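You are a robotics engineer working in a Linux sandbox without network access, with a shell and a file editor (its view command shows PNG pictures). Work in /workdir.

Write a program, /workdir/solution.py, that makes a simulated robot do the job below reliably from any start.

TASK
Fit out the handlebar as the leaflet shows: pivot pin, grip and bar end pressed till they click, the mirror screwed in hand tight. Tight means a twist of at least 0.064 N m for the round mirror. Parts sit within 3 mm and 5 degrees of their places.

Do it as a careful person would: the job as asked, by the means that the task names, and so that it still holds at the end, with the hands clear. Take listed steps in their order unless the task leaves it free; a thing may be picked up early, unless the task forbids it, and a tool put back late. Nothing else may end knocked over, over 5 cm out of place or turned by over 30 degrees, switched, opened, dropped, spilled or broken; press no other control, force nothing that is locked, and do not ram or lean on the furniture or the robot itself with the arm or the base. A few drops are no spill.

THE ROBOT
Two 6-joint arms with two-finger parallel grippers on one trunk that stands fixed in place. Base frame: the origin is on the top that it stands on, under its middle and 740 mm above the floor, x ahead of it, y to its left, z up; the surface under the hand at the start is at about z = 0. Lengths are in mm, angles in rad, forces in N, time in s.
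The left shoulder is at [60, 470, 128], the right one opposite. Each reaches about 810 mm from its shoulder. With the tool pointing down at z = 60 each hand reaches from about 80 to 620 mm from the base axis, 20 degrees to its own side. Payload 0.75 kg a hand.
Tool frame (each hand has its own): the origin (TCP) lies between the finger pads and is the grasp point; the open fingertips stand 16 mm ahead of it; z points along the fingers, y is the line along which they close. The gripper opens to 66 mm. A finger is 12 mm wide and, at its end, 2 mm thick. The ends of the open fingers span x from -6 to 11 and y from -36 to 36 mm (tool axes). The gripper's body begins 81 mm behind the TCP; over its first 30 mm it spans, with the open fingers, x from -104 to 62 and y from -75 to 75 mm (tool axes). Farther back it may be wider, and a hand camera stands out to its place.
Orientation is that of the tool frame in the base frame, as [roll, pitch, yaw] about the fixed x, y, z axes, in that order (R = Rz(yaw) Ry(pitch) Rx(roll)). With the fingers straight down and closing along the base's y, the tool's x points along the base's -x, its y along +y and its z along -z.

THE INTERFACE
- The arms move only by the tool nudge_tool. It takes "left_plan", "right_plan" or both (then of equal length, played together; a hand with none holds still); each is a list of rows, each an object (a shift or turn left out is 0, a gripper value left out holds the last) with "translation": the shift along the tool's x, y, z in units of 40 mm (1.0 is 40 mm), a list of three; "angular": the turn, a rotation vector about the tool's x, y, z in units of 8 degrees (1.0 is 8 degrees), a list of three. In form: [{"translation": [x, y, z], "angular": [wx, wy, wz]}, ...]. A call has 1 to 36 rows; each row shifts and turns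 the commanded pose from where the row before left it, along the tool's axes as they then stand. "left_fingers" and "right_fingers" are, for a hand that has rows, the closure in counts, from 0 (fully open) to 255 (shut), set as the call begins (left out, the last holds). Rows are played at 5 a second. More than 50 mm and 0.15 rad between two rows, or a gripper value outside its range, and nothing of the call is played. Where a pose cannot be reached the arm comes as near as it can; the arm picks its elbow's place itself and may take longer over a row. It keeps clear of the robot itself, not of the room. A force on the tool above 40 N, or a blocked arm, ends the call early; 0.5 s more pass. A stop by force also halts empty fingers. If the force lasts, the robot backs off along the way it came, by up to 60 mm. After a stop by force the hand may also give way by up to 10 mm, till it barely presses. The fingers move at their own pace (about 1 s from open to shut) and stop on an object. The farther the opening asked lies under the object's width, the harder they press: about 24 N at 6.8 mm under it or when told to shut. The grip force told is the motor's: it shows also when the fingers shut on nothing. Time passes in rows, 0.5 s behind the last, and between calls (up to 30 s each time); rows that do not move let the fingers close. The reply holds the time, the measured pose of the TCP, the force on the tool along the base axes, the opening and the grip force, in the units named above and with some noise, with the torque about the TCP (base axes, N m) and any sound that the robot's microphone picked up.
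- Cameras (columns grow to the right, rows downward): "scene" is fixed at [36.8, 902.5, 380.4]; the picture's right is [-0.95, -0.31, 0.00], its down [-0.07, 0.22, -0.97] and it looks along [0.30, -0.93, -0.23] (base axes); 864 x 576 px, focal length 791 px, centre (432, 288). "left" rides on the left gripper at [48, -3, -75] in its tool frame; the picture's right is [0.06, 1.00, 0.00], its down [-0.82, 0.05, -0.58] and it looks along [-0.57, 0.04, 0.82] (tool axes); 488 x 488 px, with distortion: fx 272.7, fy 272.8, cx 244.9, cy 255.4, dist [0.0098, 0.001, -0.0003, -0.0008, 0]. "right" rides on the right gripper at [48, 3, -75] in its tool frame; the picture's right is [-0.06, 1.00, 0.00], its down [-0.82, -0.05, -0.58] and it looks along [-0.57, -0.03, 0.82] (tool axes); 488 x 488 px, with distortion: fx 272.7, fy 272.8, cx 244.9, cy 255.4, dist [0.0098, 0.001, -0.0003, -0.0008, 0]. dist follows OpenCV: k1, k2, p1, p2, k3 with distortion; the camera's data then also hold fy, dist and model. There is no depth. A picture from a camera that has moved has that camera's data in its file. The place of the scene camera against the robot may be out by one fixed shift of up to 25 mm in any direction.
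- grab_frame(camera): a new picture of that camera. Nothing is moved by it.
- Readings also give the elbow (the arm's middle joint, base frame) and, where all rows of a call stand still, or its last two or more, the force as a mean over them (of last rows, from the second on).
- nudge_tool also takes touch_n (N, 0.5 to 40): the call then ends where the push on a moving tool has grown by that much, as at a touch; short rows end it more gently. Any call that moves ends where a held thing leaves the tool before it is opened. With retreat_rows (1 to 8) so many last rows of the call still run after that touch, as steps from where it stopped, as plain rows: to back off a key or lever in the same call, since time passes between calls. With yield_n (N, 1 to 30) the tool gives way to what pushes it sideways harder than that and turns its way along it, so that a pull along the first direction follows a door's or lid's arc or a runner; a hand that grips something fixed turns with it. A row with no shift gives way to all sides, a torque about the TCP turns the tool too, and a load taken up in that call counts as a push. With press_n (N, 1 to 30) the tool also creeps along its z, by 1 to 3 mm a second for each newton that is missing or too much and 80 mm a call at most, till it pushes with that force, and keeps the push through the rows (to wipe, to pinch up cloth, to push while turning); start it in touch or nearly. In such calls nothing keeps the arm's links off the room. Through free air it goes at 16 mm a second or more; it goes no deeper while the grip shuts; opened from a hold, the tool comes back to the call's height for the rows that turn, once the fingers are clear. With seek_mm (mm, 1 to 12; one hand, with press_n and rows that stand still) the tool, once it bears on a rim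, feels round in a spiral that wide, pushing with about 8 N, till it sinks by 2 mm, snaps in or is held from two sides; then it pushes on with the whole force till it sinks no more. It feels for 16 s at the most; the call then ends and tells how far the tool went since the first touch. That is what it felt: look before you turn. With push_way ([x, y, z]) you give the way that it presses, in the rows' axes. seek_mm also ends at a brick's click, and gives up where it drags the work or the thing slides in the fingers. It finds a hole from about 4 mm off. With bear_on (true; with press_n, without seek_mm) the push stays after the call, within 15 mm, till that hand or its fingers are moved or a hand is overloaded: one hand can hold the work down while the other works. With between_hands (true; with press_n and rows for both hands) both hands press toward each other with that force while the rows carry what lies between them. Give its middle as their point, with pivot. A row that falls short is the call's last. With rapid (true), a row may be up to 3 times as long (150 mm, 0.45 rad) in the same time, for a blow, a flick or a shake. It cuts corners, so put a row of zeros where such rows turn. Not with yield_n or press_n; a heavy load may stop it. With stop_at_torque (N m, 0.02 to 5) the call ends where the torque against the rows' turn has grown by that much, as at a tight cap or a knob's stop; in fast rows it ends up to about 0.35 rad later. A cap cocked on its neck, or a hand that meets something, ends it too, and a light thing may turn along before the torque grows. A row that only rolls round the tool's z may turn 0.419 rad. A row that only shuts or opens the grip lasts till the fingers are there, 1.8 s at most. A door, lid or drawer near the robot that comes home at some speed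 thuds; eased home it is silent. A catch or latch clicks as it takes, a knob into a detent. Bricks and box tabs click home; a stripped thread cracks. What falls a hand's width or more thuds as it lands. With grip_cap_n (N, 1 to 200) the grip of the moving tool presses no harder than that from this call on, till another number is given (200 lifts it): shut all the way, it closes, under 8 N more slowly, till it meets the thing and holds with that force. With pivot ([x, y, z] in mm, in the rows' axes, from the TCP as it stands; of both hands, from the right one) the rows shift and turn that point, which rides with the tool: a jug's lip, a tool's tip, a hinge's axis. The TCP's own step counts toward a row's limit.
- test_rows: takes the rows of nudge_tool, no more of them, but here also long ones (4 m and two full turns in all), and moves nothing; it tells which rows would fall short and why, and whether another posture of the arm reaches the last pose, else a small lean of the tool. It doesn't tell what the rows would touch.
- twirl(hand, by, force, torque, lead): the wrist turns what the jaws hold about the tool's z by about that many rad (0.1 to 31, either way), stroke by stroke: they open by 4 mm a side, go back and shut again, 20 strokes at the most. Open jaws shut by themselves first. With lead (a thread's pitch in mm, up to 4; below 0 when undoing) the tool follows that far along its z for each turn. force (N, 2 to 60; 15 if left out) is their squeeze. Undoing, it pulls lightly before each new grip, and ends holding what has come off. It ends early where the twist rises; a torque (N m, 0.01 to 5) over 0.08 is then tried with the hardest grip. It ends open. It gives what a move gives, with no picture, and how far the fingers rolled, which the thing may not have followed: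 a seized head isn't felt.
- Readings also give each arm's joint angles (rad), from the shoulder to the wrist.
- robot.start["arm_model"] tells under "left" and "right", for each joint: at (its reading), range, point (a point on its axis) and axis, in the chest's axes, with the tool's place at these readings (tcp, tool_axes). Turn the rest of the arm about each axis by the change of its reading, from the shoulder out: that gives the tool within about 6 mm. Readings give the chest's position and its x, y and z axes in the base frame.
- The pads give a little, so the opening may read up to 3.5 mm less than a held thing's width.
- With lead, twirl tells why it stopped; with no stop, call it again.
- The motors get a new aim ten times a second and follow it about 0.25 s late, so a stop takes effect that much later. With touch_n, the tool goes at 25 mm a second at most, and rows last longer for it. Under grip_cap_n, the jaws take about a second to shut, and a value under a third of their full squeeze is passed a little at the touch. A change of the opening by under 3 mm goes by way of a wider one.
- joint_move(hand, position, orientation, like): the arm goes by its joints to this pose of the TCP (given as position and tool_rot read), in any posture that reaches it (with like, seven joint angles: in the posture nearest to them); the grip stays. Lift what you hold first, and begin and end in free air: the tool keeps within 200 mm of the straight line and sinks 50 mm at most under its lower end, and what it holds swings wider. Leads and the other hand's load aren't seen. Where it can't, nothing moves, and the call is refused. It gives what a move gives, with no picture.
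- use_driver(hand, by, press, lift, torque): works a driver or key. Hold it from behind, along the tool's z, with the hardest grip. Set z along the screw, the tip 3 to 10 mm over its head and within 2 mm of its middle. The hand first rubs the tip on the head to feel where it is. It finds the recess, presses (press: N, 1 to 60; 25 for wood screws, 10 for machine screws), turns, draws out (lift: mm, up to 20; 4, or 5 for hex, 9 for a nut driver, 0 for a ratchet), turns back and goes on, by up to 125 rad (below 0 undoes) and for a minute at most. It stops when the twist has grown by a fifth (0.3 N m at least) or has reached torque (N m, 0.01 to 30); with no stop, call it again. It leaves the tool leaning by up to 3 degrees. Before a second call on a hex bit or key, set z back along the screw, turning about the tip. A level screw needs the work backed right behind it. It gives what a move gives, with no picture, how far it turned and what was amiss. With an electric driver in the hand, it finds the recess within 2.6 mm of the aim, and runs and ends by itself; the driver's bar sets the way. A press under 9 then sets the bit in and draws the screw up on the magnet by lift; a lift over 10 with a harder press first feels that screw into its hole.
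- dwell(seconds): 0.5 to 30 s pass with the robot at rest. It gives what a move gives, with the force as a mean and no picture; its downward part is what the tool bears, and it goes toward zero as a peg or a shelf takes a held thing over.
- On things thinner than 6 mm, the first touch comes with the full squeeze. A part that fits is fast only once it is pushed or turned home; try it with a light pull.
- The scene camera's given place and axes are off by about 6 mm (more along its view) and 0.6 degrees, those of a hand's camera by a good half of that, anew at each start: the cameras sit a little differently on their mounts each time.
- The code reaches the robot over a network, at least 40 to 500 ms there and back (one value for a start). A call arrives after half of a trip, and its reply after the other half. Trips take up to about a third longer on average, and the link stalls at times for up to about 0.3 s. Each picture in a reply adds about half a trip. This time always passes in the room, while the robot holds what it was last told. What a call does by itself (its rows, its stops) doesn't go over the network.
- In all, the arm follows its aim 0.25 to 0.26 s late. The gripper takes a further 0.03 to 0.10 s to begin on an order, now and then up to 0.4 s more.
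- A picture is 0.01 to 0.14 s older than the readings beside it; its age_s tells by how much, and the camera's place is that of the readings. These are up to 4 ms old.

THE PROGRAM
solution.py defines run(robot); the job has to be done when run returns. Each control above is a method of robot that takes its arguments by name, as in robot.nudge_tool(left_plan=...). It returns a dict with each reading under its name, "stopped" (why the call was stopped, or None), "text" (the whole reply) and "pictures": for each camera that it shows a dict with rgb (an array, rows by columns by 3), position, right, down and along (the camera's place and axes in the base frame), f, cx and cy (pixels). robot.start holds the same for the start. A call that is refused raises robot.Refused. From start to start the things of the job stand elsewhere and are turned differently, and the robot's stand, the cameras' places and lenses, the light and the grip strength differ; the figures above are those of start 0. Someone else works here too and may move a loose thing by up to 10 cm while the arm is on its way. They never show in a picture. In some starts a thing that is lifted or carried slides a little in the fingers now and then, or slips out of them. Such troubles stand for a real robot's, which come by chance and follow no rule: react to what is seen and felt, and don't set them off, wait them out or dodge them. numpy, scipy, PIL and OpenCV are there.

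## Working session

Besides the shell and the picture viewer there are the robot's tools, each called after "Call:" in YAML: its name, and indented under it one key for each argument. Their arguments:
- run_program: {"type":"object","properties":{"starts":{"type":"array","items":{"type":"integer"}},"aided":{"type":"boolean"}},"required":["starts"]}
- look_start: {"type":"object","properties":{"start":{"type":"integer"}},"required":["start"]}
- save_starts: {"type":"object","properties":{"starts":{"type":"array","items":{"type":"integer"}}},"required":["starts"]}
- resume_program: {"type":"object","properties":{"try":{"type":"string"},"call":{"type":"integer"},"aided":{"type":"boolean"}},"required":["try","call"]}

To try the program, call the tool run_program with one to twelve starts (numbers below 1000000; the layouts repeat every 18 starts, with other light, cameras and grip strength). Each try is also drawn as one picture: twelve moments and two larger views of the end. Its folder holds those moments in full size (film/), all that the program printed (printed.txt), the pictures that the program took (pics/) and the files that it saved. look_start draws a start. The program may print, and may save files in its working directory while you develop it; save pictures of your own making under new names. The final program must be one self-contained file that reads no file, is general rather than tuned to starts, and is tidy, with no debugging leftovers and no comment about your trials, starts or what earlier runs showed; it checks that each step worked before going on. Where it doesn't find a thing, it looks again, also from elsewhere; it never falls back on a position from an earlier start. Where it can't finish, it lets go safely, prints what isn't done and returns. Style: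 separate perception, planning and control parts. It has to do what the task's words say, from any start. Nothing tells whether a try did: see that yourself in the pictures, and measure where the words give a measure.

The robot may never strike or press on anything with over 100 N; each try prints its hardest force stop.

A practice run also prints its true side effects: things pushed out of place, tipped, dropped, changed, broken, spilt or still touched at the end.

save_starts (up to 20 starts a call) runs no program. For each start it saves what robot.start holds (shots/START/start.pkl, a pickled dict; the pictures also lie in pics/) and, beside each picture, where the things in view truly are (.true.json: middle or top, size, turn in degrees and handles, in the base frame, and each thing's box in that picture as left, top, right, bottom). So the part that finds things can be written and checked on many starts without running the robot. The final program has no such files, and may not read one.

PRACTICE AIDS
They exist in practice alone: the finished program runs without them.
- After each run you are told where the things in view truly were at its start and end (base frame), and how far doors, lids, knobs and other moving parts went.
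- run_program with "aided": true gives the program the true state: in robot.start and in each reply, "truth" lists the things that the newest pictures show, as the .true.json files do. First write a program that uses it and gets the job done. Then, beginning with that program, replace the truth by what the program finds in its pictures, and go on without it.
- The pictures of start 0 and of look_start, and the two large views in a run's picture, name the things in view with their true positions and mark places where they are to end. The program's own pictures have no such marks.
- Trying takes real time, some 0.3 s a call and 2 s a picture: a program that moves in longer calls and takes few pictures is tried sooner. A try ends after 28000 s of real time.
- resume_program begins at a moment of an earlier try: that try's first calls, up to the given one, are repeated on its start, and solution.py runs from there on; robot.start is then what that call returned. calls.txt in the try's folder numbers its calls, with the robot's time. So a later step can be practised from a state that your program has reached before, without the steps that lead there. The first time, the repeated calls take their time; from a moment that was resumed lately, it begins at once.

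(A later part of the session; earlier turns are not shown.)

```bash
cd /workdir; cat src/f_plan.py
```

```text
# ======================================================================================
# Planning: clearances, paths, grasps and places to look from
# ======================================================================================

FAR = 40.0              # gaps beyond this are all alike
TRANSIT_GAP = 16.0
DOWNWARD = pose(turn=np.diag([-1.0, 1.0, -1.0]))
PAD_X, TIP_Z = 3.5, 16.0
OPEN = 66
HOVER, LIFT, LONGEST_FALL = 45.0, 35.0, 15.0
JOINT_REACH = np.array([450, 450, 400, 200, 200, 130])      # about how far each joint moves the hand, mm / rad
STUB_FRICTION, STUB_LIFT, FRICTION_RADIUS = 17.0, 3.0, 100.0    # N, N for each hand, mm
WORKING_SPOT, WORKING_RANGE = np.array([255, -8, -87 * DEG]), np.array([40, 35, 22 * DEG])


def edge_points(shape, spacing):
    """Points along the edges of a shape, thinned out to about one in each cell of that size."""
    points = [np.linspace(start, end, int(np.linalg.norm(end - start) / spacing) + 2)
              for piece in shape if piece.paint for start, end in piece.points[piece.ends]]
    points = np.vstack(points)
    return points[np.unique(np.floor(points / spacing), axis=0, return_index=True)[1]]


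@functools.lru_cache(maxsize=None)
def hand_balls(width):
    """Balls (x, y, z, radius) that fill out the gripper, with more margin far from the tips."""
    finger = edge_points([piece for piece in gripper_shape(width) if piece.trust][1:], 5.0)
    side = [(*point, 0.04 * (TIP_Z - point[2])) for point in finger]
    side += [(x, width / 2 + 17, -62, 21) for x in (-11, 12)]
    side += [(x, y, -93, 24) for x in (-16, 16) for y in (15, 40, 62)]
    middle = [(48, 0, -86, 23), (-80, 0, -128, 41), (-45, 0, -135, 32), (0, 0, -140, 45), (0, 0, -195, 48)]
    return np.vstack([side, np.array(side) * (1, -1, 1, 1), middle])


@functools.lru_cache(maxsize=None)
def part_points(kind):
    return edge_points(kind.shape, 8.0)


def with_part(balls, kind, in_hand):
    points = place(in_hand, part_points(kind))
    return np.vstack([balls, np.c_[points, np.zeros(len(points))]])


def gaps_to(solids, points, radii):
    """The gap between each ball and the nearest solid or the table."""
    gaps = np.minimum(points[:, 2] - radii, FAR)
    for shape, where in solids:
        low, high = np.min([piece.low for piece in shape], 0), np.max([piece.high for piece in shape], 0)
        local = place(inverse(where), points)
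        near = np.flatnonzero(np.maximum(low - local, local - high).max(axis=1) - radii < gaps)
        local = local[near]
        for piece in shape if len(near) else ():
            bound = np.linalg.norm(local - np.clip(local, piece.low, piece.high), axis=1)
            close = bound - radii[near] < gaps[near]
            if piece.paint and close.any():
                depth, index = piece.depth(local[close]), near[close]
                distance = np.where(depth > 0, np.maximum(depth, bound[close]), depth)
                gaps[index] = np.minimum(gaps[index], distance - radii[index])
    return gaps


def clearances(side, tools, balls, solids):
    """The least gap between an arm and the solids at each of many tool poses."""
    links = posture(side, solve_joints(side, tools))
    hand = balls[:, :3] @ tools[:, :3, :3].transpose(0, 2, 1) + tools[:, None, :3, 3]
    forearm = np.linspace(links.elbow, links.wrist, 7, axis=1)[:, :-1]
    points = np.concatenate([hand, forearm, links.corner[:, None]], axis=1).reshape(-1, 3)
    radii = np.tile(np.r_[balls[:, 3], np.full(6, 50.0), 35.0], len(tools))
    return gaps_to(solids, points, radii).reshape(len(tools), -1).min(1)


def lowest(tools, balls):
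    """The gap between some balls and the table at each of many tool poses."""
    return (tools[..., 2, :3] @ balls[:, :3].T - balls[:, 3]).min(axis=-1) + tools[..., 2, 3]


def strain(side, tools):
    """The cost of tool poses that lean far or lie near the joints' limits; infinite beyond them."""
    joints = solve_joints(side, tools)
    room = joint_room(joints)
    lean = np.arccos(np.clip(-tools[..., 2, 2], -1, 1))
    cost = lean ** 2 + 0.15 * joints[..., 3] ** 2 + 0.01 * joints[..., 5] ** 2 + 4 * np.maximum(0.25 - room, 0)
    return np.where(room > 0, cost, np.inf)


def choose(side, options, costs, balls, solids, least=0.5, ample=10.0):
    """The index and the cost of the best option, each a series of tool poses, or None."""
    costs = costs + strain(side, options).max(axis=1)
    costs[lowest(options, balls).min(axis=1) < least] = np.inf
    order = np.argsort(costs)[:np.isfinite(costs).sum()]
    best = None
    for first in range(0, len(order), 16):
        batch = order[first:first + 16]
        if best and costs[batch[0]] >= best[1]:
            break
        gaps = clearances(side, options[batch].reshape(-1, 4, 4), balls, solids).reshape(len(batch), -1).min(1)
        totals = np.where(gaps >= least, costs[batch] + np.maximum(1 - gaps / ample, 0) ** 2, np.inf)
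        if np.isfinite(totals.min()) and (not best or totals.min() < best[1]):
            best = batch[totals.argmin()], totals.min()
    return best


def distance_between(first, second):
    step = step_between(first, second)
    return np.linalg.norm(step[:3]) + 150 * np.linalg.norm(step[3:])


def straight_path(start, goal, spacing=12.0):
    count = int(distance_between(start, goal) / spacing) + 1
    return np.array([blend(start, goal, share) for share in np.arange(1, count + 1) / count])


def joint_path(side, corners, spacing=15.0):
    """Tool poses along straight lines between sets of joint angles, without the first."""
    lines = [np.linspace(first, last, int(np.linalg.norm((last - first) * JOINT_REACH) / spacing) + 2)[1:]
             for first, last in zip(corners, corners[1:])]
    return posture(side, np.vstack(lines)).tool


def escape(side, tool, gaps_at):
    """Joint angles that lead step by step up and away from whatever is near, and the gap at each."""
    random, way = np.random.default_rng(0), [solve_joints(side, tool)]
    gaps = [gaps_at(tool[None])[0]]
    for stride in (12, 16, 22, 30, 35, 40):
        tool = posture(side, way[-1]).tool
        steps = np.vstack([solve_joints(side, np.array([shift(z=stride) @ tool, tool @ shift(z=-stride)])) - way[-1],
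                           random.normal(size=(24, 6)) * stride / 2 / JOINT_REACH])
        halfway, tools = (posture(side, way[-1] + share * steps).tool for share in (0.5, 1))
        room, reached = joint_room(way[-1] + steps), gaps_at(tools)
        merit = reached + 0.4 * tools[:, 2, 3] + 100 * np.minimum(room, 0.1) + 3 * (np.arange(len(steps)) < 2)
        merit[np.minimum(gaps_at(halfway), reached) < min(gaps[-1], TRANSIT_GAP) - 1] = -np.inf
        merit[(room < min(joint_room(way[-1]), 0)) | (np.abs(steps).max(axis=1) > 0.5)] = -np.inf
        if np.isfinite(merit.max()):
            way.append(way[-1] + steps[merit.argmax()])
            gaps.append(reached[merit.argmax()])
    return np.array(way), np.array(gaps)


def plan_path(side, start, goal, balls, solids):
    """A free path as a list of tool poses: straight if that will do, else up, over and down; or None."""
    def gaps_at(tools):
        return clearances(side, tools, balls, solids)

    def free(path, gap):
        return all(gaps_at(path[i::4]).min() >= gap for i in range(min(4, len(path))))

    least = gaps_at(np.array([start, goal]))
    if least[1] < min(least[0], 0) - 3:
        return None
    if distance_between(start, goal) < 90:
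        path = straight_path(start, goal)
        if joint_room(solve_joints(side, path)).min() > -0.12 and free(path, min(*least, 8) - 1):
            return list(path)
    (out, out_gaps), (back, back_gaps) = (escape(side, end, gaps_at) for end in (start, goal))
    random = np.random.default_rng(0)
    bows = [(0, -0.3 * k, -0.1 * k, 0, 0, 0) for k in range(3)]
    wild = list(random.normal((0, -0.4, 0, 0, 0, 0), (0.4, 0.3, 0.3, 0.3, 0.3, 0.5), (25, 6)))
    for wanted, bow in [(26, bow) for bow in bows] + [(TRANSIT_GAP - 3, bow) for bow in bows + wild]:
        gap = min(wanted, out_gaps.max(), back_gaps.max())
        exits = (np.flatnonzero(gaps >= gap)[::-1][::2] for gaps in (out_gaps, back_gaps))
        for first, last in sorted(itertools.product(*exits), key=sum):
            via = np.clip((out[first] + back[last]) / 2 + bow, JOINT_LOW, JOINT_HIGH)
            if free(joint_path(side, [out[first], via, back[last]]), gap - 2):
                return [*joint_path(side, [*out[:first + 1], via, *back[last::-1]])[:-1], goal]
    return None


@dataclass
class Hold:
    """A way to hold a part: the tool's pose in the part's frame, and the opening on the way in."""
    tool: np.ndarray
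    cost: float
    width: float
    opening: float = OPEN


def pinch(point, turn, overlap, pad):
    """The tool pose whose pads meet at a point, with the fingertips reaching some way past it."""
    return shift(*point) @ turn @ shift(-pad, 0, overlap - TIP_Z)


def pinches(points, overlap, width, tilts, best_tilt, flip_costs=(0, 0), turn=DOWNWARD, pad=PAD_X):
    """Holds at points, with the wrist tilted toward the part's +x; unflipped, the camera is there too."""
    return [Hold(pinch(point, spin(EY, tilt * DEG) @ turn @ spin(EZ, np.pi * (1 - flip)), overlap, pad),
                 0.15 * rank + min(((tilt - best_tilt) / 40) ** 2, 2) + cost, width)
            for rank, point in enumerate(points) for tilt in tilts
            for flip, cost in enumerate(flip_costs) if cost is not None]


def lever_holds(turn):
    points = [(62, 25.1, 0), (78, 25.3, 0), (98, 24.5, 0), (124, 26, 0)]
    return [replace(hold, cost=hold.cost + cost) for overlap, cost in ((4, 0), (7, 0.15), (2, 0.3))
            for hold in pinches(points, overlap, 8.5, (-45, -30, -18, -9, 0, 9, 18, 30, 45), 0, turn=turn)]


def head_holds():
    """The holds in which the wrist can turn the mirror."""
    return pinches([(0, 1.2, MIRROR_HEAD)], 10, 19.4, (0,), 0, pad=0)


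def stem_holds(heights, tilts, best_tilt):
    """Holds on the mirror's stem, from before or behind the head, with the wrist tilted toward that."""
    return [replace(hold, tool=spin(EZ, turn * DEG) @ spin(EY, -np.pi / 2) @ hold.tool)
            for turn in (-115, -90, -65, 65, 90, 115)
            for hold in pinches([(height, 0, 0) for height in heights], 4, 9, tilts, best_tilt, (3, 3))]


@functools.lru_cache(maxsize=None)
def holds(kind):
    """The holds in which a part may be brought to its seat."""
    if kind is LEVER:
        return lever_holds(DOWNWARD)
    if kind is PIN:
        return pinches([(0, 0, 12.2)], 3.2, 12.8, (-55, -45, -30, -15, 0, 15, 30, 45, 55), 15, (0, None))
    if kind is RING:
        by_the_tips = pinches([(1.6, 0, -3.4)], 0, 36, (40, 45, 52), 24, (2, 2), pad=PAD_X)
        return pinches([(0, 0, 0)], 5, 36, (-30, -15, 0, 12, 24, 36, 50, 65), 24, (0, 1.5), pad=2) + by_the_tips
    if kind in (TUBE, GRIP):
        overlap, width = (7, 27) if kind is TUBE else (8, 34.2)
        return pinches([(5, 0, 0), (-10, 0, 0), (18, 0, 0)], overlap, width, range(-45, 46, 15), 10, (0, 1))
    if kind is PLUG:
        return [hold for overlap, cost in ((5.5, 0), (3.5, 0.7))
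                for hold in pinches([(15, 0, 0)], overlap, 30.8, range(-30, 61, 15), 15, (cost, cost + 1))]
    return head_holds() + stem_holds([43], (5, 15, 25, 35), 25)


@functools.lru_cache(maxsize=None)
def passing_holds(kind):
    """The holds in which a part may be taken to lay it down elsewhere or to hand it over."""
    if kind is LEVER:
        return holds(kind) + lever_holds(np.eye(4))
    if kind is PIN:
        by_the_shank = pinches([(0, 0, -4), (0, 0, -11)], 2.5, 5.8, range(60, 136, 15), 90, (2, 2))
        return pinches([(0, 0, 10.5)], 3.2, 12.8, range(45, 136, 15), 90) + by_the_shank
    if kind is PLUG:
        return holds(kind) + pinches([(15, 0, 0)], 5.5, 30.8, (-45, -60, -90), -45)
    if kind is MIRROR:
        return stem_holds([58, 43, 30], range(-45, 16, 15), 0)
    return holds(kind)


def rolls(kind, count):
    """Turns of a part about its axis."""
    return np.array([spin(kind.axis, angle) for angle in np.arange(count) * 2 * np.pi / count])


def vantages(target, distances, flattest):
    """Camera poses all round a point: for each place, many ways to turn the camera roughly toward it."""
    places = itertools.product(distances, range(flattest, 90, 11), range(0, 360, 18))
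    distance, height, bearing = np.array(list(places)).T
    upright = Rotation.from_euler("ZX", np.c_[bearing, -90 - height], degrees=True).as_matrix()
    angles = np.random.default_rng(0).uniform((-180, -30, -22), (180, -2, 22), (40 * len(upright), 3))
    cameras = np.tile(np.eye(4), (len(upright), 40, 1, 1))
    askew = Rotation.from_euler("ZXY", angles, degrees=True).as_matrix().reshape(-1, 40, 3, 3)
    cameras[..., :3, :3] = upright[:, None] @ askew
    cameras[..., :3, 3] = (target - distance[:, None] * upright[..., 2])[:, None]
    return cameras.reshape(-1, 4, 4)


def framing_cost(cameras, points):
    """The cost of points that lie off the middle of the picture, outside it or behind the open fingers."""
    local = (points - cameras[:, None, :3, 3]) @ cameras[:, :3, :3]
    u, v = np.abs(local[..., 0] / local[..., 2]), local[..., 1] / local[..., 2]
    lost = (u > 0.75) | (np.abs(v) > 0.78) | (v > -0.28) & (u > 0.28)
    return 3 * lost.mean(axis=1) + 2 * (u.mean(axis=1) ** 2 + (v.mean(axis=1) + 0.28) ** 2)


def plan_vantage(arm, points, distances, solids, covers, height=55, unlike=()):
    """A tool pose from which the camera sees the points, from about that height and from a new side."""
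    target = points.mean(axis=0)
    cameras = vantages(target, distances, min(height, 25) - 10)
    cameras = cameras[np.isfinite(strain(arm.side, cameras @ inverse(arm.mount)))]
    eyes, tools = cameras[:, :3, 3], cameras @ inverse(arm.mount)
    ranges = np.linalg.norm(eyes - target, axis=1)
    ways = (eyes - target) / ranges[:, None]
    costs = ((np.arcsin(ways[:, 2]) / DEG - height) / 30) ** 2 + (ranges / distances[0] - 1) * 1.5
    costs += 0.15 * np.abs(solve_joints(arm.side, tools) - arm.joints) @ (1, 1, 1, 0.5, 0.5, 0.5)
    costs += framing_cost(cameras, points) + sum(3 * (ways @ unit(eye - target)) ** 4 for eye in unlike)
    places, index = np.unique(eyes.round(1), axis=0, return_inverse=True)
    costs += 5 * np.array([hidden_from(eye, points, covers).mean() for eye in places])[index.ravel()]
    best = choose(arm.side, tools[:, None], costs, hand_balls(OPEN), solids, TRANSIT_GAP, 30)
    return best and tools[best[0]]


def plan_mating(side, kind, seat, in_hand, distances, width, solids, least):
    """The roll of a held part that lets it go to its seat from those distances, and the cost; or None."""
    ends = seat @ rolls(kind, 1 if kind is LEVER else 24)
    options = np.stack([ends @ shift(*kind.axis * distance) @ inverse(in_hand) for distance in distances], axis=1)
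    best = choose(side, options, np.zeros(len(ends)), hand_balls(round(width)), solids, least, ample=4)
    return best and (ends[best[0]], best[1])


def approaches(kind, options, count):
    """The tool poses on the way in, in a part's frame, and the cost, for holds at each roll of a round part."""
    turns = rolls(kind, count if kind.round else 1)
    tools = (turns @ np.array([hold.tool for hold in options])[:, None]).reshape(-1, 1, 4, 4)
    backs = np.array([shift(z=-back) for back in (0, 4, 12, HOVER)])
    return tools @ backs, np.repeat([hold.cost for hold in options], len(turns))


def unsunk(kind, where, solids):
    """A part's pose, raised as far as it is believed to lie inside the mat or a board."""
    slabs, points = [([piece], at) for shape, at in solids for piece in shape if piece in SLABS], part_points(kind)
    for _ in range(3):
        where = shift(z=max(-gaps_to(slabs, place(where, points), np.zeros(len(points))).min(), 0)) @ where
    return where


def plan_pick(side, kind, where, options, solids, tried=()):
    """The best of some holds for taking a part, rather unlike the tool poses tried before; or None."""
    where, best = unsunk(kind, where, solids), None
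    for width, (spare, extra) in itertools.product({hold.width for hold in options}, ((18, 0), (9, 0.3))):
        tools, costs = approaches(kind, [hold for hold in options if hold.width == width], 72)
        for tool in tried:
            differences = (where @ tools[:, 0] - tool)[:, :3] * (50, 50, 50, 1)
            costs = costs + 0.4 * (np.linalg.norm(differences, axis=(1, 2)) < 14)
        balls = np.vstack([hand_balls(round(width)), hand_balls(round(width + spare))])
        found = choose(side, where @ tools, costs + extra, balls, solids, -2.2, 3)
        if found and (not best or found[1] < best.cost):
            best = Hold(tools[found[0], 0], found[1], width, width + spare)
    return best


def plan_transfer(kind, in_hand, tools, costs, takers, solids_at):
    """The best of many tool poses at which a held part is left for one of the takers (side: holds), or None."""
    found = []
    for side, options in takers.items():
        if options:
            reaches, hold_costs = approaches(kind, options, 18)
            tips = hand_balls(round(options[0].width))[::3]
            for tool, cost in zip(tools, costs):
                ways = tool @ in_hand @ reaches[:, ::3]
                totals = (hold_costs + strain(side, ways).max(axis=1))[lowest(ways[:, 0], tips) > -2]
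                found.append((cost + totals.min(initial=np.inf), side, tool))
    for cost, side, tool in sorted(found, key=lambda option: option[0])[:25]:
        if np.isfinite(cost) and plan_pick(side, kind, tool @ in_hand, takers[side], solids_at(tool)):
            return tool
    return None


def plan_lay_down(side, kind, in_hand, width, solids, takers=None):
    """A tool pose that rests a held part on free mat, or holds it as low over it as the hand gets; or None.

    If takers are given, the part is left where one of them gets at it.
    """
    turns, balls = rolls(kind, 36 if kind.round else 1), hand_balls(round(width) + 14)
    resting = np.array([rest.pose @ turn for rest in RESTS[kind] if rest.steady for turn in turns])
    resting[:, 2, 3] -= [place(where, part_points(kind))[:, 2].min() - 1 for where in resting]
    holding = resting @ inverse(in_hand)
    falls = np.maximum(-1.5 - lowest(holding, balls), 0)
    holding[:, 2, 3] += falls
    best = np.argsort(falls / 4 + holding[:, 2, 2])[:4]
    spots = itertools.product(range(130, 500, 50), range(-400, 401, 50), np.arange(8) * np.pi / 4)
    tools = (np.array([flat_pose(*spot) for spot in spots])[:, None] @ holding[best]).reshape(-1, 4, 4)
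    falls = np.resize(falls[best], len(tools))
    costs = strain(side, tools) + strain(side, shift(z=LIFT) @ tools) + falls / 2
    costs += np.linalg.norm(tools[:, :2, 3] - (300, 0.3 * SHOULDERS[side][1]), axis=1) / 150
    some = np.flatnonzero(np.isfinite(costs) & (falls < LONGEST_FALL))
    some = np.random.default_rng(0).permutation(some)[:1500]
    if len(some):
        lifted = [(shape, shift(z=FAR) @ where) for shape, where in solids]
        some = some[clearances(side, shift(z=FAR) @ tools[some], with_part(balls, kind, in_hand), lifted) > 18]
    if not len(some):
        return None
    if takers is None:
        return tools[some[costs[some].argmin()]]
    return plan_transfer(kind, in_hand, tools[some], costs[some] / 2, takers, lambda tool: solids)


def plan_offer(side, kind, in_hand, width, solids, options):
    """A tool pose at which a part is held out in the air, and those of some holds that the other hand may use."""
    aloft = shift(z=1000)
    giver, balls = [(gripper_shape(round(width)), aloft), (HAND_CAMERA, aloft)], hand_balls(round(width) + 18)
    options = [hold for hold in options if not kind.round
               and gaps_to(giver, place(aloft @ in_hand @ hold.tool, balls[:, :3]), balls[:, 3]).min() > 8]
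    random = np.random.default_rng(0)
    tools = np.tile(np.eye(4), (6000, 1, 1))
    tools[:, :3, :3] = Rotation.from_quat(random.normal(size=(len(tools), 4))).as_matrix()
    tools[:, :3, 3] = random.uniform((230, -100, 200), (400, 100, 330), (len(tools), 3))
    costs = strain(side, tools) + strain(side, tools @ shift(z=-HOVER))
    some = np.flatnonzero(np.isfinite(costs))
    some = some[clearances(side, tools[some], with_part(balls, kind, in_hand), solids) > 25]
    goal = plan_transfer(kind, in_hand, tools[some], costs[some] / 2, {OTHER[side]: options},
                         lambda tool: solids + arm_solids(side, tool, width))
    return goal, options


def tool_for(kind, target, in_hand, near):
    """The tool pose that puts a held part on a target; a free roll is set to keep the tool as it is."""
    if kind is not LEVER:
        now = (near @ in_hand)[:3, :3]
        target = pose(target[:3, 3], turn_between(now @ kind.axis, target[:3, :3] @ kind.axis) @ now)
    return target @ inverse(in_hand)


def stub_holds(end):
    """Holds on the stub's post or on its bar, for sliding it over the mat."""
    options = []
    for roll in (0, -18, 18, -36, 36):
        turn = spin(EX, roll * DEG) @ DOWNWARD
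        if end == "post":
            found = pinches([(-121, 0, 84)], 4, 39.4, (-40, -25, -10, 5, 20), -15, turn=turn)
        else:
            found = pinches([(55, 0, BAR_Z), (75, 0, BAR_Z)], 18, 22, (-5, 10, 25, 40), 15, turn=turn)
        options += [replace(hold, cost=hold.cost + (roll / (22 if end == "post" else 60)) ** 2) for hold in found]
    return options


def plan_two_holds(path, solids):
    """For each hand a hold with which the two can slide the stub along a path, or None."""
    path, best = np.array(path), (np.inf, None)
    some = path[np.linspace(0, len(path) - 1, 5).round().astype(int)]
    for sides in itertools.permutations(SHOULDERS):
        chosen, total, others = {}, 0, []
        for side, end in zip(sides, ("post", "bar")):
            options = [hold for hold in stub_holds(end) if np.isfinite(strain(side, path @ hold.tool)).all()]
            if not options:
                break
            tools = np.array([[some[0] @ hold.tool @ shift(z=-HOVER), *(some @ hold.tool),
                               some[-1] @ hold.tool @ shift(z=-HOVER)] for hold in options])
            costs = np.array([hold.cost for hold in options])
            for step, other in enumerate(others):
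                costs[clearances(side, tools[:, step], hand_balls(OPEN), other) < 8] = np.inf
            costs[clearances(side, tools[:, 1], hand_balls(OPEN), [(STUB.shape, some[0])]) < 2] = np.inf
            found = choose(side, tools, costs, hand_balls(OPEN), solids, 8, 25)
            if not found:
                break
            chosen[side], total = options[found[0]], total + found[1]
            others = [arm_solids(side, tool, OPEN) for tool in tools[found[0]]]
        else:
            best = min(best, (total, chosen), key=lambda option: option[0])
    return best[1]


def sliding_forces(step, places):
    """The forces, in the stub's axes, with which hands at two places along it slide it by a step."""
    along, across, twist = STUB_FRICTION * unit((step[0], step[1], step[5] * FRICTION_RADIUS))
    shares = np.linalg.solve([(1, 1), places], (across, twist * FRICTION_RADIUS))
    return [np.array([along / 2, share, STUB_LIFT]) for share in shares]


def ground_points(kind, where):
    """Points round what a thing has standing in the way of the stub's plate."""
    points = place(where, edge_points(kind.shape if kind in PARTS else kind.shape[:1], 14.0))
    return points[points[:, 2] < (60 if kind in PARTS else 12), :2]


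def plate_gaps(spots, points):
    """The gap between the stub's plate at many spots (x, y, yaw) and the nearest of some points."""
    x, y = (points[:, i].astype(np.float32) - spots[..., i, None].astype(np.float32) for i in (0, 1))
    cosine, sine = np.cos(spots[..., 2:], dtype=np.float32), np.sin(spots[..., 2:], dtype=np.float32)
    return np.maximum(np.abs(x * cosine + y * sine) - 140, np.abs(y * cosine - x * sine) - 60).min(axis=-1, initial=60)


def awkwardness(spots):
    """The cost of spots for the stub: off the working spot, or with the boss or the lever far from the left arm."""
    miss = spots - WORKING_SPOT
    miss[:, 2] = wrap(miss[:, 2])
    cost = np.sum((miss / WORKING_RANGE) ** 2, axis=1)
    for point, reach in ((BOSS, 465), ((-10, 61, 0), 545)):
        away = spots[:, :2] + (turns_about(2, spots[:, 2]) @ point - SHOULDERS["left"])[:, :2]
        cost += (np.maximum(np.linalg.norm(away, axis=1) - reach, 0) / 10) ** 2
    return cost


def plan_slide(start, fixed, loose):
    """A path of spots for the stub to the working spot, clear of fixed and of loose points."""
    def paths(ways):
        corners = np.concatenate([np.broadcast_to(start, (len(ways), 1, 3)), ways], axis=1)
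        return np.hstack([np.linspace(corners[:, i], corners[:, i + 1], 9, axis=1)[:, 1:] for i in range(3)])

    def costs(ways):
        spots = paths(ways)
        steps = np.diff(spots - start, axis=1, prepend=0)
        total = np.linalg.norm(steps * (1, 1, 100), axis=2).sum(axis=1) / 250
        for points, wanted, weight in ((fixed, 25, 10), (loose, 25, 6)):
            gaps = plate_gaps(spots, points)
            allowed = np.minimum(wanted, plate_gaps(start, points) + 4 * np.arange(gaps.shape[1]))
            total += weight * (np.maximum(allowed - gaps, 0).max(axis=1) / wanted) ** 2
            total += 2 * (1 - gaps[:, -1] / 60) ** 2
        return total + 3 * awkwardness(ways[:, -1])

    random, best = np.random.default_rng(0), (np.inf, None)
    turn = wrap(WORKING_SPOT[2] - start[2])
    for turn in [turn] + [turn - np.sign(turn) * 2 * np.pi] * int(abs(turn) > 1.7):
        elite = np.linspace(start, (*WORKING_SPOT[:2], start[2] + turn), 4)[None, 1:]
        for scale in (1, 0.7, 0.5, 0.3, 0.2, 0.1, 0.05):
            steps = random.normal(size=(400, 3, 3)) * scale * np.array([(60, 60, 0.5)] * 2 + [WORKING_RANGE / 2])
            ways = np.concatenate([elite, elite[random.integers(len(elite), size=400)] + steps])
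            elite = ways[np.argsort(costs(ways))[:10]]
        best = min(best, (costs(elite[:1])[0], paths(elite[:1])[0]), key=lambda option: option[0])
    return np.vstack([start, best[1]])
```

```bash
cd /workdir; cat src/g_control.py src/b_tarm.py; cat dev/thread.py dev/full.py dev/hooks.py
```

```text
# ======================================================================================
# Control
# ======================================================================================

STIFFNESS = np.array([190.0, 300, 320, 70, 170, 16]) * 1000      # N mm / rad, for each joint
LANDING = 0.002                                                 # scatter of a joint that stick-slips to rest
MAX_ROWS = 36
FULL_GRIP = 200


class Setback(Exception):
    """Something did not go as meant; the step is to be looked at and tried again."""

    def __init__(self, message, tries=1):
        super().__init__(message)
        self.tries = tries      # how many of a step's tries it uses up


def dead_band(side, joints):
    """The middle and the half width of the commands, less the reading, at which each joint stays put."""
    links = posture(side, joints)
    drop = jacobian(side, joints, links.tool[:3, 3] - 110 * links.tool[:3, 2])[2]
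    elbow = UPPER_ARM * np.sin(joints[1] + ELBOW_OFFSET)
    upper = np.array([2.6, 1.8 - 0.019 * elbow, 0, 1.9, 3.2, 2.3])
    lower = np.array([-2.6, -25.6 + 0.015 * drop[1] - 0.072 * elbow, -12.7, -1.9, -3.6, -1.4])
    return ((upper + lower) / 2 + drop * (0, 0, 0, 0.083, 0.047, 0)) / 1000, (upper - lower) / 2000


class Hand:
    """Moves one arm's tool to true poses, making up for sag and for the joints' friction."""

    def __init__(self, rig, side):
        self.rig, self.side, self.arm = rig, side, rig.world.arms[side]
        self.command, self.command_known = self.arm.reading, False
        self.lean = np.zeros(6)         # where in its dead band each joint's command stands, -1 to 1
        self.trim = np.zeros(6)

    @property
    def pose(self):
        return self.arm.pose

    def joints_for(self, tool):
        return solve_joints(self.side, self.arm.reading_for(tool))

    def aim(self, joints, force=(0, 0, 0)):
        """The command that brings the joints to these readings and pushes with a force there."""
        middle, half = dead_band(self.side, joints)
        push = jacobian(self.side, joints)[:3].T @ force / STIFFNESS
        return posture(self.side, joints + middle + self.trim + self.lean * half + push).tool

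    def aims_along(self, path, force=(0, 0, 0)):
        aims, before = [], self.arm.joints
        for tool in path:
            joints = self.joints_for(tool)
            self.lean = np.clip(self.lean + (joints - before) / LANDING, -1, 1)
            aims.append(self.aim(joints, force))
            before = joints
        return aims

    def rows(self, aims):
        """Relative rows that lead the command through these poses."""
        rows = []
        for aim in aims:
            step = step_between(self.command, aim)
            count = int(max(np.linalg.norm(step[:3]) / 48, np.linalg.norm(step[3:]) / 0.145)) + 1
            poses = [blend(self.command, aim, i / count) for i in range(count + 1)]
            for step in map(step_between, poses, poses[1:]):
                rows.append({"translation": (step[:3] / 40).tolist(), "angular": (step[3:] / (8 * DEG)).tolist()})
            self.command = aim
        return rows

    def lose_command(self):
        self.command, self.command_known = self.arm.reading, False
        self.lean[:] = 0

    def fix_command(self):
        """Rows are relative, so after a stop the command is set to a known pose again, in free air."""
        if not self.command_known:
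            self.lean[:] = 0
            self.command, self.command_known = self.aim(self.arm.joints), True
            with contextlib.suppress(Setback):      # if that is refused, the reading stands in for the command
                self.rig.call("joint_move", hand=self.side, position=self.command[:3, 3].tolist(),
                              orientation=Rotation.from_matrix(self.command[:3, :3]).as_euler("xyz").tolist(),
                              like=list(self.rig.reply[self.side + "_joint angles"]))

    def rest(self, joints):
        """The command in the middle of the dead band, at which the arm neither creeps nor presses."""
        self.lean[:] = 0
        return self.aim(joints)

    def follow(self, path, pace=32.0, force=None, **options):
        """Runs along true poses, so many mm a row. With a force, it is still pushing at the end."""
        path = paced([self.pose, *path], pace)
        aims = self.aims_along(path, np.zeros(3) if force is None else force)
        aims.append(aims[-1])
        if force is None:
            aims.append(self.rest(self.joints_for(path[-1])))
        self.rig.play({self: aims}, **options)

    def travel(self, path):
        self.trim *= 0.5
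        self.fix_command()
        self.follow(path)

    def line(self, goal, pace=12.0, **options):
        self.follow(straight_path(self.pose, goal, pace / 2), pace, **options)

    def relax(self):
        self.rig.play({self: [self.rest(self.arm.joints)]})

    def settle(self, goal, frame=None, within=0.7, turn=DEG, tries=4):
        """Brings a frame on the tool to its goal in free air, by short pulses of the fewest joints."""
        frame = goal if frame is None else frame
        weights = np.kron(np.eye(2), frame[:3, :3].T) / np.r_[np.ones(3) * within, np.ones(3) * turn][:, None]
        for _ in range(tries):
            wanted = self.joints_for(goal) - self.arm.joints
            point = frame[:3, 3] - goal[:3, 3] + self.arm.reading[:3, 3]
            effect = weights @ jacobian(self.side, self.arm.joints, point)
            if np.abs(effect @ wanted).max() < 1:
                return True
            change = cheapest_change(effect, wanted)
            target = self.arm.joints + change
            self.lean = np.sign(change)
            self.rig.play({self: [self.aim(target)] * 2 + [self.rest(target)]})
            self.trim += np.clip(0.25 * (target - self.arm.joints), -0.001, 0.001) * (change != 0)
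        return False

    def grip(self, width, cap=FULL_GRIP):
        counts = int(np.clip(round(255 * (1 - width / OPEN)), 0, 255))
        self.rig.play({self: [self.command]}, **{self.side + "_fingers": counts}, grip_cap_n=cap)


def cheapest_change(effect, wanted):
    """The joint steps that leave the least error, given that each joint that moves lands with scatter."""
    best, miss = (np.inf, None), effect @ wanted
    for moved in itertools.product((False, True), repeat=6):
        moved, change = np.array(moved), np.zeros(6)
        if moved.any():
            change[moved] = np.linalg.lstsq(effect[:, moved], miss, rcond=None)[0]
            cost = np.sum((effect @ change - miss) ** 2) + LANDING ** 2 * np.sum(effect[:, moved] ** 2)
            best = min(best, (cost, change), key=lambda option: option[0])
    return best[1]


def paced(path, pace):
    """Poses about a pace apart along a path, closer together where it starts and ends."""
    steps = np.array(list(map(step_between, path, path[1:])))
    lengths = np.maximum(np.linalg.norm(steps[:, :3], axis=1), 200 * np.linalg.norm(steps[:, 3:], axis=1)) + 1e-6
    marks = np.cumsum(lengths)
    count = int(marks[-1] / pace) + 1
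    shares = np.r_[0.5, np.ones(count - 1), 0.5] if count > 1 else np.ones(1)
    at = np.cumsum(shares) / shares.sum() * marks[-1]
    index = np.minimum(np.searchsorted(marks, at), len(marks) - 1)
    return [path[i] @ step_pose(steps[i] * (1 - (marks[i] - mark) / lengths[i])) for i, mark in zip(index, at)]


class Rig:
    """The link to the robot. Every reply goes to the world's estimate."""

    def __init__(self, robot):
        self.robot, self.reply = robot, robot.start
        self.world = World(robot.start)
        self.hands = {side: Hand(self, side) for side in SHOULDERS}
        self.clicked = False

    def call(self, control, **arguments):
        try:
            self.reply = getattr(self.robot, control)(**arguments)
        except self.robot.Refused as refusal:
            for hand in self.hands.values():
                hand.lose_command()
            raise Setback(f"the robot refused a move ({refusal})") from refusal
        for arm in self.world.arms.values():
            arm.take(self.reply)
        self.clicked |= "snap" in str(self.reply.get("heard"))
        return self.reply

    def play(self, aims, **options):
        """Leads the commands of one hand or both through their poses."""
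        plans = {hand: hand.rows(poses) for hand, poses in aims.items()}
        count = max(map(len, plans.values()))
        for plan in plans.values():
            plan += [{"translation": [0, 0, 0]}] * (count - len(plan))
        for first in range(0, count, MAX_ROWS):
            rows = {hand.side + "_plan": plan[first:first + MAX_ROWS] for hand, plan in plans.items()}
            reply = self.call("nudge_tool", **rows, **options)
            if reply["stopped"] or "out of reach" in reply["text"]:
                for hand in plans:
                    hand.lose_command()
                raise Setback(f"a move ended early ({reply['stopped'] or 'out of reach'})")

    def pictures(self, *sides):
        """New views, taken with the arms at rest and freshly read."""
        self.call("dwell", seconds=0.5)
        taken = [self.robot.grab_frame(camera=side)["pictures"][side] for side in sides]
        return {side: self.world.view(side, picture) for side, picture in zip(sides, taken)}


# ======================================================================================
# The arms' kinematics
# ======================================================================================

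SHOULDERS = {"left": np.array([60.0, 470, 128]), "right": np.array([60.0, -470, 128])}
OTHER = {"left": "right", "right": "left"}
UPPER_ARM, ELBOW_OFFSET = np.hypot(300, 59.55), np.arctan2(59.55, 300)
FOREARM, WRIST_TO_TOOL = 300.0, 199.7
JOINT_LOW = np.array([-2.6, -1.3, 0.47, -2.4, 0.3, -2.92])
JOINT_HIGH = np.array([2.6, 1.1, 2.85, 2.4, 2.08, 2.92])


def turns_about(axis, angles):
    first, second = (axis + 1) % 3, (axis + 2) % 3
    turns = np.zeros(np.shape(angles) + (3, 3))
    turns[..., axis, axis] = 1
    turns[..., first, first] = turns[..., second, second] = np.cos(angles)
    turns[..., second, first] = np.sin(angles)
    turns[..., first, second] = -np.sin(angles)
    return turns


@dataclass
class Posture:
    """Where an arm is for one or many sets of joint angles."""
    tool: np.ndarray
    corner: np.ndarray      # where the upper arm bends toward the elbow
    elbow: np.ndarray
    wrist: np.ndarray
    axes: list


def posture(side, joints):
    q = np.moveaxis(np.asarray(joints), -1, 0)
    waist = turns_about(2, q[0])
    corner = SHOULDERS[side] + UPPER_ARM * np.cos(ELBOW_OFFSET) * (waist @ turns_about(1, q[1]))[..., 2]
    elbow = SHOULDERS[side] + UPPER_ARM * (waist @ turns_about(1, q[1] + ELBOW_OFFSET))[..., 2]
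    forearm = waist @ turns_about(1, q[1] + q[2]) @ turns_about(2, q[3])
    wrist = elbow + FOREARM * forearm[..., 2]
    hand = forearm @ turns_about(1, q[4]) @ turns_about(2, q[5])
    tool = np.tile(np.eye(4), wrist.shape[:-1] + (1, 1))
    tool[..., :3, :3], tool[..., :3, 3] = hand, wrist + WRIST_TO_TOOL * hand[..., 2]
    axes = [waist[..., 2], waist[..., 1], waist[..., 1], forearm[..., 2], forearm[..., 1], hand[..., 2]]
    return Posture(tool, corner, elbow, wrist, axes)


def jacobian(side, joints, point=None):
    """Shift of a point (the TCP if none is given) and turn of the tool per joint, in base axes."""
    arm = posture(side, joints)
    point = arm.tool[:3, 3] if point is None else point
    pivots = np.array([SHOULDERS[side]] * 2 + [arm.elbow] + [arm.wrist] * 3)
    return np.c_[np.cross(arm.axes, point - pivots), arm.axes].T


def solve_joints(side, tools):
    """The elbow-up joint angles for one or many tool poses; out of reach, the arm is straight."""
    reach = tools[..., :3, 3] - WRIST_TO_TOOL * tools[..., :3, 2] - SHOULDERS[side]
    x, y, z = np.moveaxis(reach, -1, 0)
    cosine = np.clip((x * x + y * y + z * z - UPPER_ARM ** 2 - FOREARM ** 2) / (2 * UPPER_ARM * FOREARM), -1, 1)
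    waist, bend = np.arctan2(y, x), np.arccos(cosine)
    lift = np.arctan2(np.hypot(x, y), z) - np.arctan2(FOREARM * np.sin(bend), UPPER_ARM + FOREARM * cosine)
    hand = turns_about(1, -lift - bend) @ turns_about(2, -waist) @ tools[..., :3, :3]
    return np.stack([waist, lift - ELBOW_OFFSET, bend + ELBOW_OFFSET,
                     np.arctan2(hand[..., 1, 2], hand[..., 0, 2]), np.arccos(np.clip(hand[..., 2, 2], -1, 1)),
                     np.arctan2(hand[..., 2, 1], -hand[..., 2, 0])], axis=-1)


def joint_room(joints):
    """How far the joints are from the nearest of their working limits."""
    return np.minimum(joints - JOINT_LOW, JOINT_HIGH - joints).min(axis=-1)


def arm_solids(side, tool, width):
    """The gripper and the links of an arm, as shapes and their poses."""
    links = posture(side, solve_joints(side, tool))
    joints = (SHOULDERS[side], links.elbow), (links.elbow, links.wrist)
    return [(gripper_shape(round(width)), tool), (HAND_CAMERA, tool)] + [
        (ARM_LINK, pose(start, turn_between(EZ, unit(end - start)))) for start, end in joints]



# dev only: how does the mirror's thread catch?
import json as _json
_ONLY = [MIRROR]; _V = [None]
def _variant(job):
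    if _V[0] is None:
        c = next(t['centre'] for t in job.rig.robot.start['truth'] if t['name'] == 'handlebar stub')
        def centre(n):
            for f in ('scene', 'left', 'right'):
                for t in _json.load(open('/workdir/shots/%d/pics/000_%s.true.json' % (n, f)))['things']:
                    if t['name'] == 'handlebar stub': return t['centre']
            return [0, 0, 0]
        n = min(range(18), key=lambda n: np.linalg.norm(np.array(centre(n)) - c))
        _V[0] = 'ABCDEF'[n % 6]; say('VARIANT', _V[0])
    return _V[0]
def _yaw(job): return yaw_of(inverse(job.seat(MIRROR)) @ job.world[MIRROR].pose)
def _present(self, side, kind, eyes):
    start = dict(A=0, B=-30, C=-120, D=0, E=-120, F=-120)[_variant(self)] * DEG
    self.travel(side, self.seat(kind) @ shift(z=self.way_in(kind)[2]) @ spin(EZ, start) @ inverse(self.world[kind].local))
    self.post_observer(side, kind, eyes); self.watch(side, kind, 1.5)
Fitting.present = _present
_screw = Fitting.screw_in
def _my_screw(self, side):
    v = _variant(self); say('entered at %.1f d %.1f wrist %.2f' % (_yaw(self) / DEG, self.offset(MIRROR)[0], self.hands[side].arm.joints[5]))
    if v == 'A': self.advance(side, MIRROR, 3, 5)
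    if v in 'CDEF': self.advance(side, MIRROR, 3, 5)
    if v in 'BC': self.turn_mirror(side, _yaw(self), 3)
    if v == 'D': self.turn_mirror(side, 90 * DEG, 3); self.turn_mirror(side, -150 * DEG, 3)
    if v == 'E':
        self.advance(side, MIRROR, 8.5); self.watch(side, MIRROR, 1); say('lifted to d %.1f' % self.offset(MIRROR)[0])
        self.turn_mirror(side, _yaw(self)); self.advance(side, MIRROR, 4, 2); self.advance(side, MIRROR, 3, 5)
    if v == 'F': self.advance(side, MIRROR, 5); self.turn_mirror(side, _yaw(self))
    self.watch(side, MIRROR, 1); say('starting at %.1f d %.1f' % (_yaw(self) / DEG, self.offset(MIRROR)[0]))
    _screw(self, side); say('ended at %.1f' % (_yaw(self) / DEG))
Fitting.screw_in = _my_screw
# full run with logging
import traceback
def _wrap(cls, name, after=None):
    f = getattr(cls, name)
    def g(self, *a, **k):
        short = [x.name if isinstance(x, Kind) else x for x in a if isinstance(x, (Kind, str, int, float))]
        log('>', name, *short); t = _time.process_time()
        r = f(self, *a, **k)
        if after: after(self, r, *a, **k)
        return r
    setattr(cls, name, g)
def _st(note): return lambda self, r, side, kind, *a, **k: state(self, side, kind, note + ' %s' % (np.round(a[:2], 1) if note == 'adv' else ''))
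for _n in ('survey', 'overview', 'check_stub', 'find', 'confirm', 'locate', 'study', 'park'): _wrap(Looking if _n != 'park' else Moving, _n)
for _n in ('hover', 'take', 'pick_up', 'pass_on', 'hand_over', 'let_go', 'lay_down', 'arrange_stub', 'slide_stub', 'draw_back'): _wrap(Handling, _n)
for _n in ('present', 'post_observer', 'line_up', 'enter', 'drive', 'tap_ring', 'regrip_mirror', 'screw_in'): _wrap(Fitting, _n)
_wrap(Job, 'recover'); _wrap(Job, 'put_in', lambda self, r, kind: state(self, WORKERS[kind], kind, 'put in')); _wrap(Fitting, 'nestle_lever', lambda self, r, side: state(self, side, LEVER, 'nestled'))
_adv, _watch, _wig, _turn = Fitting.advance, Fitting.watch, Fitting.wiggle, Fitting.turn_mirror
def _my_adv(self, side, kind, distance, force=0.0, *a, **k):
    r = _adv(self, side, kind, distance, force, *a, **k); state(self, side, kind, 'adv to %.1f f %.0f' % (distance, force)); return r
def _my_watch(self, side, kind, *a): r = _watch(self, side, kind, *a); state(self, side, kind, 'watched %s' % r); return r
def _my_wig(self, side, kind, *a): log('wiggle', kind.name); _wig(self, side, kind, *a); state(self, side, kind, 'wiggled')
def _my_turn(self, side, *a, **k):
    r = _turn(self, side, *a, **k); state(self, side, MIRROR, 'turned %s %s tz %s' % (np.round(a, 2), r, self.hands[side].arm.torque)); return r
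Fitting.advance, Fitting.watch, Fitting.wiggle, Fitting.turn_mirror = _my_adv, _my_watch, _my_wig, _my_turn
_sight = sightings
def sightings(world, view, side, kind):
    r = _sight(world, view, side, kind); log('  sightings', getattr(view, 'tag', ''), kind.name, ['%.2f %s r%d' % (s.merit, s.spot[:2, 3].round(), RESTS[kind].index(s.rest) if s.rest in RESTS[kind] else 9) for s in r[:3]]); return r
_attempt = Job.attempt
def _my_attempt(self, name, step):
    if name in _DONE or _ONLY and name.startswith(('fit', 'check')) and not any(name == 'fit the ' + k.name for k in _ONLY): return True
    ok = _attempt(self, name, step); _DONE.append(name) if ok else 0; self._done = list(_DONE)
    kind = next((k for k in PARTS if name.endswith(k.name)), None)
    log('STEP', name, ok, 'sim %d s cpu %d s' % (self.rig.reply['time_s'], _time.process_time()))
    if kind and _TRUTH: true_state(self, kind)
    checkpoint(self, '%d' % len(_DONE))
    if _STOP and name.endswith(_STOP): raise SystemExit
    return ok
Job.attempt = _my_attempt
_ONLY = None; _DONE = []; _STOP = None; _RESUME = None
_print = print
def print(*a, **k):
    _print(*a, **k)
    if not k and not str(a[0]).startswith('['): log('PRINT', *a)
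def run(robot):
    robot = _Robot(robot)
    job = restore(robot, *_RESUME) if _RESUME else Job(robot)
    _DONE[:] = getattr(job, '_done', [])
    try: job.carry_out()
    except SystemExit: pass
    except Exception: say(traceback.format_exc()[-1500:])
# ---------------- development hooks (never part of the final program) ----------------
import os, pickle, time as _time, io
np.set_printoptions(suppress=True, linewidth=200, precision=2)
_LOG = open('log.txt', 'w'); _N = [0]; _T0 = _time.time(); _TRUTH = {}
def log(*a):
    print('[%d %ds]' % (_N[0], _time.time() - _T0), *a, file=_LOG, flush=True)
def say(*a):
    print('[%d]' % _N[0], *a); log(*a)
_USUAL = tuple(a + b for a in ('left_', 'right_') for b in ('position', 'tool_rot', 'wrist_force', 'torque', 'gripper_width', 'finger_force', 'joint angles', 'elbow', 'mean force')) + ('time_s', 'chest', 'left joints allow', 'right joints allow', 'head pan', 'hardest press', 'stops so far')
class _Robot:
    def __init__(s, robot): s._r = robot; s.start = robot.start; s.Refused = robot.Refused; _note(robot.start)
    def __getattr__(s, name):
        def f(**kw):
            r = getattr(s._r, name)(**kw); _N[0] += 1; _note(r)
            extra = [l for l in r['text'].splitlines() if not l.startswith(_USUAL) and l.strip()] if name != 'grab_frame' else []
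            keys = {k: v for k, v in r.items() if not k.startswith(_USUAL) and k not in ('text', 'pictures', 'truth') and v is not None}
            if extra: log('REPLY', name, str(extra)[:200])
            if name != 'grab_frame': log('   call', name, 'L', r['left_position'], r['left_wrist_force'], r['left_gripper_width'], 'R', r['right_position'], r['right_wrist_force'], r['right_gripper_width'], 't', r['time_s'])
            return r
        return f
def _note(r):
    for t in r.get('truth') or []: _TRUTH[t['name']] = t
_NAMES = {'handlebar stub': STUB, 'lever board': LEVER_BOARD, 'grip board': GRIP_BOARD}
def put_truth(w):
    T = _TRUTH
    for n, k in _NAMES.items():
        if n in T: w.put(k, flat_pose(*T[n]['centre'][:2], T[n]['yaw'] * DEG), flat_spread(1, .5))
    for k, (b, p) in HOLDERS.items():
        if w[b].known: w.put(k, w[b].pose @ p, spread(1, .7), w[b])
    if 'pivot pin' in T: w.put(PIN, shift(*T['pivot pin']['centre']), spread([2, 2, .7], .2))
    if 'brake lever' in T:
        t = T['brake lever']; w.put(LEVER, flat_pose(*t['centre'][:2], t['yaw'] * DEG, t['centre'][2]) @ shift(-73, -14, 0), spread([3, 3, 2], [2 + t['tilt'] * .7, 1.5 + t['tilt'] * .3, 1.5]))
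    if 'handlebar leaflet' in T:
        t = T['handlebar leaflet']; w.put(LEAFLET, flat_pose(*t['centre'][:2], (t['yaw'] + 90) * DEG) @ shift(-96.5), flat_spread(3, 1))
def truth_of(*words):
    return [(t['name'], t['centre'], t.get('yaw'), t.get('tilt')) for n, t in _TRUTH.items() if any(w in n for w in words)]
os.makedirs('ov', exist_ok=True)
_view, _observe = World.view, World.observe
def _my_view(self, side, picture):
    v = _view(self, side, picture); v.tag = '%03d_%s' % (_N[0], side[0]); v.picture = picture
    v.overlay = cv2.resize((255 * (np.clip(v.rgb[..., ::-1], 0, 255) / 255) ** .75).astype('uint8'), None, fx=2, fy=2, interpolation=cv2.INTER_CUBIC); v.k = 0
    cv2.imwrite('ov/%s.jpg' % v.tag, v.overlay); _dump(v, self, side)
    return v
def _dump(v, w, side):
    pickle.dump(dict(side=side, picture={k: x for k, x in v.picture.items() if k != 'rgb'}, balance=w.arms[side].balance, mount=w.arms[side].mount,
                     arms={s: (a.pose, a.width, a.reading) for s, a in w.arms.items()}, bodies={k.name: b.pose for k, b in w.bodies.items() if b.known}), open('ov/%s.pkl' % v.tag, 'wb'))
def _my_observe(self, view, side, kind, *a, **kw):
    rel = lambda: inverse(self.arms[side].pose) @ self[kind].pose
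    before = rel(); fit = _observe(self, view, side, kind, *a, **kw)
    if fit.count:
        d = step_between(before, rel()); (kind in PARTS or kind is STUB or not fit.taken or np.abs(d[:3]).max() > 4) and log('  see', view.tag, kind.name, 'OK' if fit.taken else 'NO', 'sup %.2f n %d like %.2f' % (fit.support, fit.count, likeness(kind.shape, view, fit.pose)), 'S' * int(fit.searched), 'moved', d[:3].round(1), (d[3:] / DEG).round(1))
        self.aim(view, side, kind); e = outline(kind.shape, self[kind].pose, view, 3.0)
        colour = [(0, 255, 255), (255, 0, 255), (0, 255, 0), (0, 128, 255), (255, 255, 0)][view.k % 5] if fit.taken else (0, 0, 255); view.k += 1
        for u in (view.pixels(place(self[kind].pose, e.points)) + .5) * 2 - .5: cv2.circle(view.overlay, tuple(np.round(u * 16).astype(int)), 12, colour, -1, cv2.LINE_AA, 4)
        cv2.imwrite('ov/%s.jpg' % view.tag, view.overlay); _dump(view, self, side)
    return fit
World.view, World.observe = _my_view, _my_observe
class _P(pickle.Pickler):
    def persistent_id(s, o):
        if isinstance(o, Kind): return ('kind', o.name)
        if isinstance(o, _Robot): return ('robot', 0)
        if isinstance(o, type) and globals().get(o.__name__) is o: return ('class', o.__name__)
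def checkpoint(job, name):
    with open('ck_%s.pkl' % name, 'wb') as f: _P(f).dump((_N[0], job, {k: v for k, v in _TRUTH.items()}))
    log('checkpoint', name)
def restore(robot, run, name):
    class U(pickle.Unpickler):
        def persistent_load(s, p):
            if p[0] == 'kind': return next(k for k in globals().values() if isinstance(k, Kind) and k.name == p[1])
            return robot if p[0] == 'robot' else globals()[p[1]]
    _N[0], job, T = U(open('/workdir/runs/%s/ck_%s.pkl' % (run, name), 'rb')).load(); _TRUTH.update(T)
    for a in job.world.arms.values():
        was = a.reading; a.take(robot.start); log('restore diff', step_between(was, a.reading))
    return job
_settle = Hand.settle
def _my_settle(self, goal, point=None, *a, **kw):
    n = _N[0]; e0 = step_between(goal, self.pose); ok = _settle(self, goal, point, *a, **kw); e = step_between(goal, self.pose)
    log('  settle', self.side, ok, _N[0] - n, 'from', e0[:3].round(1), (e0[3:] / DEG).round(1), 'to', e[:3].round(1), (e[3:] / DEG).round(1), 'trim', (self.trim * 1e3).round(1)); return ok
Hand.settle = _my_settle

_DATA = []
_play = Rig.play
def _my_play(self, aims, **o):
    try: _play(self, aims, **o)
    finally:
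        for h in aims:
            if h.command_known: _DATA.append((h.side, h.command, h.arm.reading, h.arm.force, h.arm.torque))
        pickle.dump(_DATA, open('joints.pkl', 'wb'))
Rig.play = _my_play
def state(job, side, kind, note=''):
    d, a = job.offset(kind); rel = inverse(job.seat(kind)) @ job.world[kind].pose
    ang = rotation_vector(turn_between(kind.axis, rel[:3, :3] @ kind.axis)) if kind is not LEVER else rotation_vector(rel)
    arm = job.hands[side].arm
    log(note, kind.name, 'd %.1f' % d, 'aside', a.round(1), 'ang', (ang / DEG).round(1), 'F', (job.seat(kind)[:3, :3].T @ arm.force).round(0), 'w', arm.width)
def true_state(job, kind):
    n = [k for k in _TRUTH if kind.name in k]
    s = _TRUTH['handlebar stub']; S = flat_pose(*s['centre'][:2], s['yaw'] * DEG)
    for k in n: t = _TRUTH[k]; log('  TRUE', k, place(inverse(S), t['centre']).round(1), 'yaw', round(t['yaw'] - s['yaw'], 1), 'tilt', t.get('tilt'), 'stub', s['centre'], s['yaw'])
```

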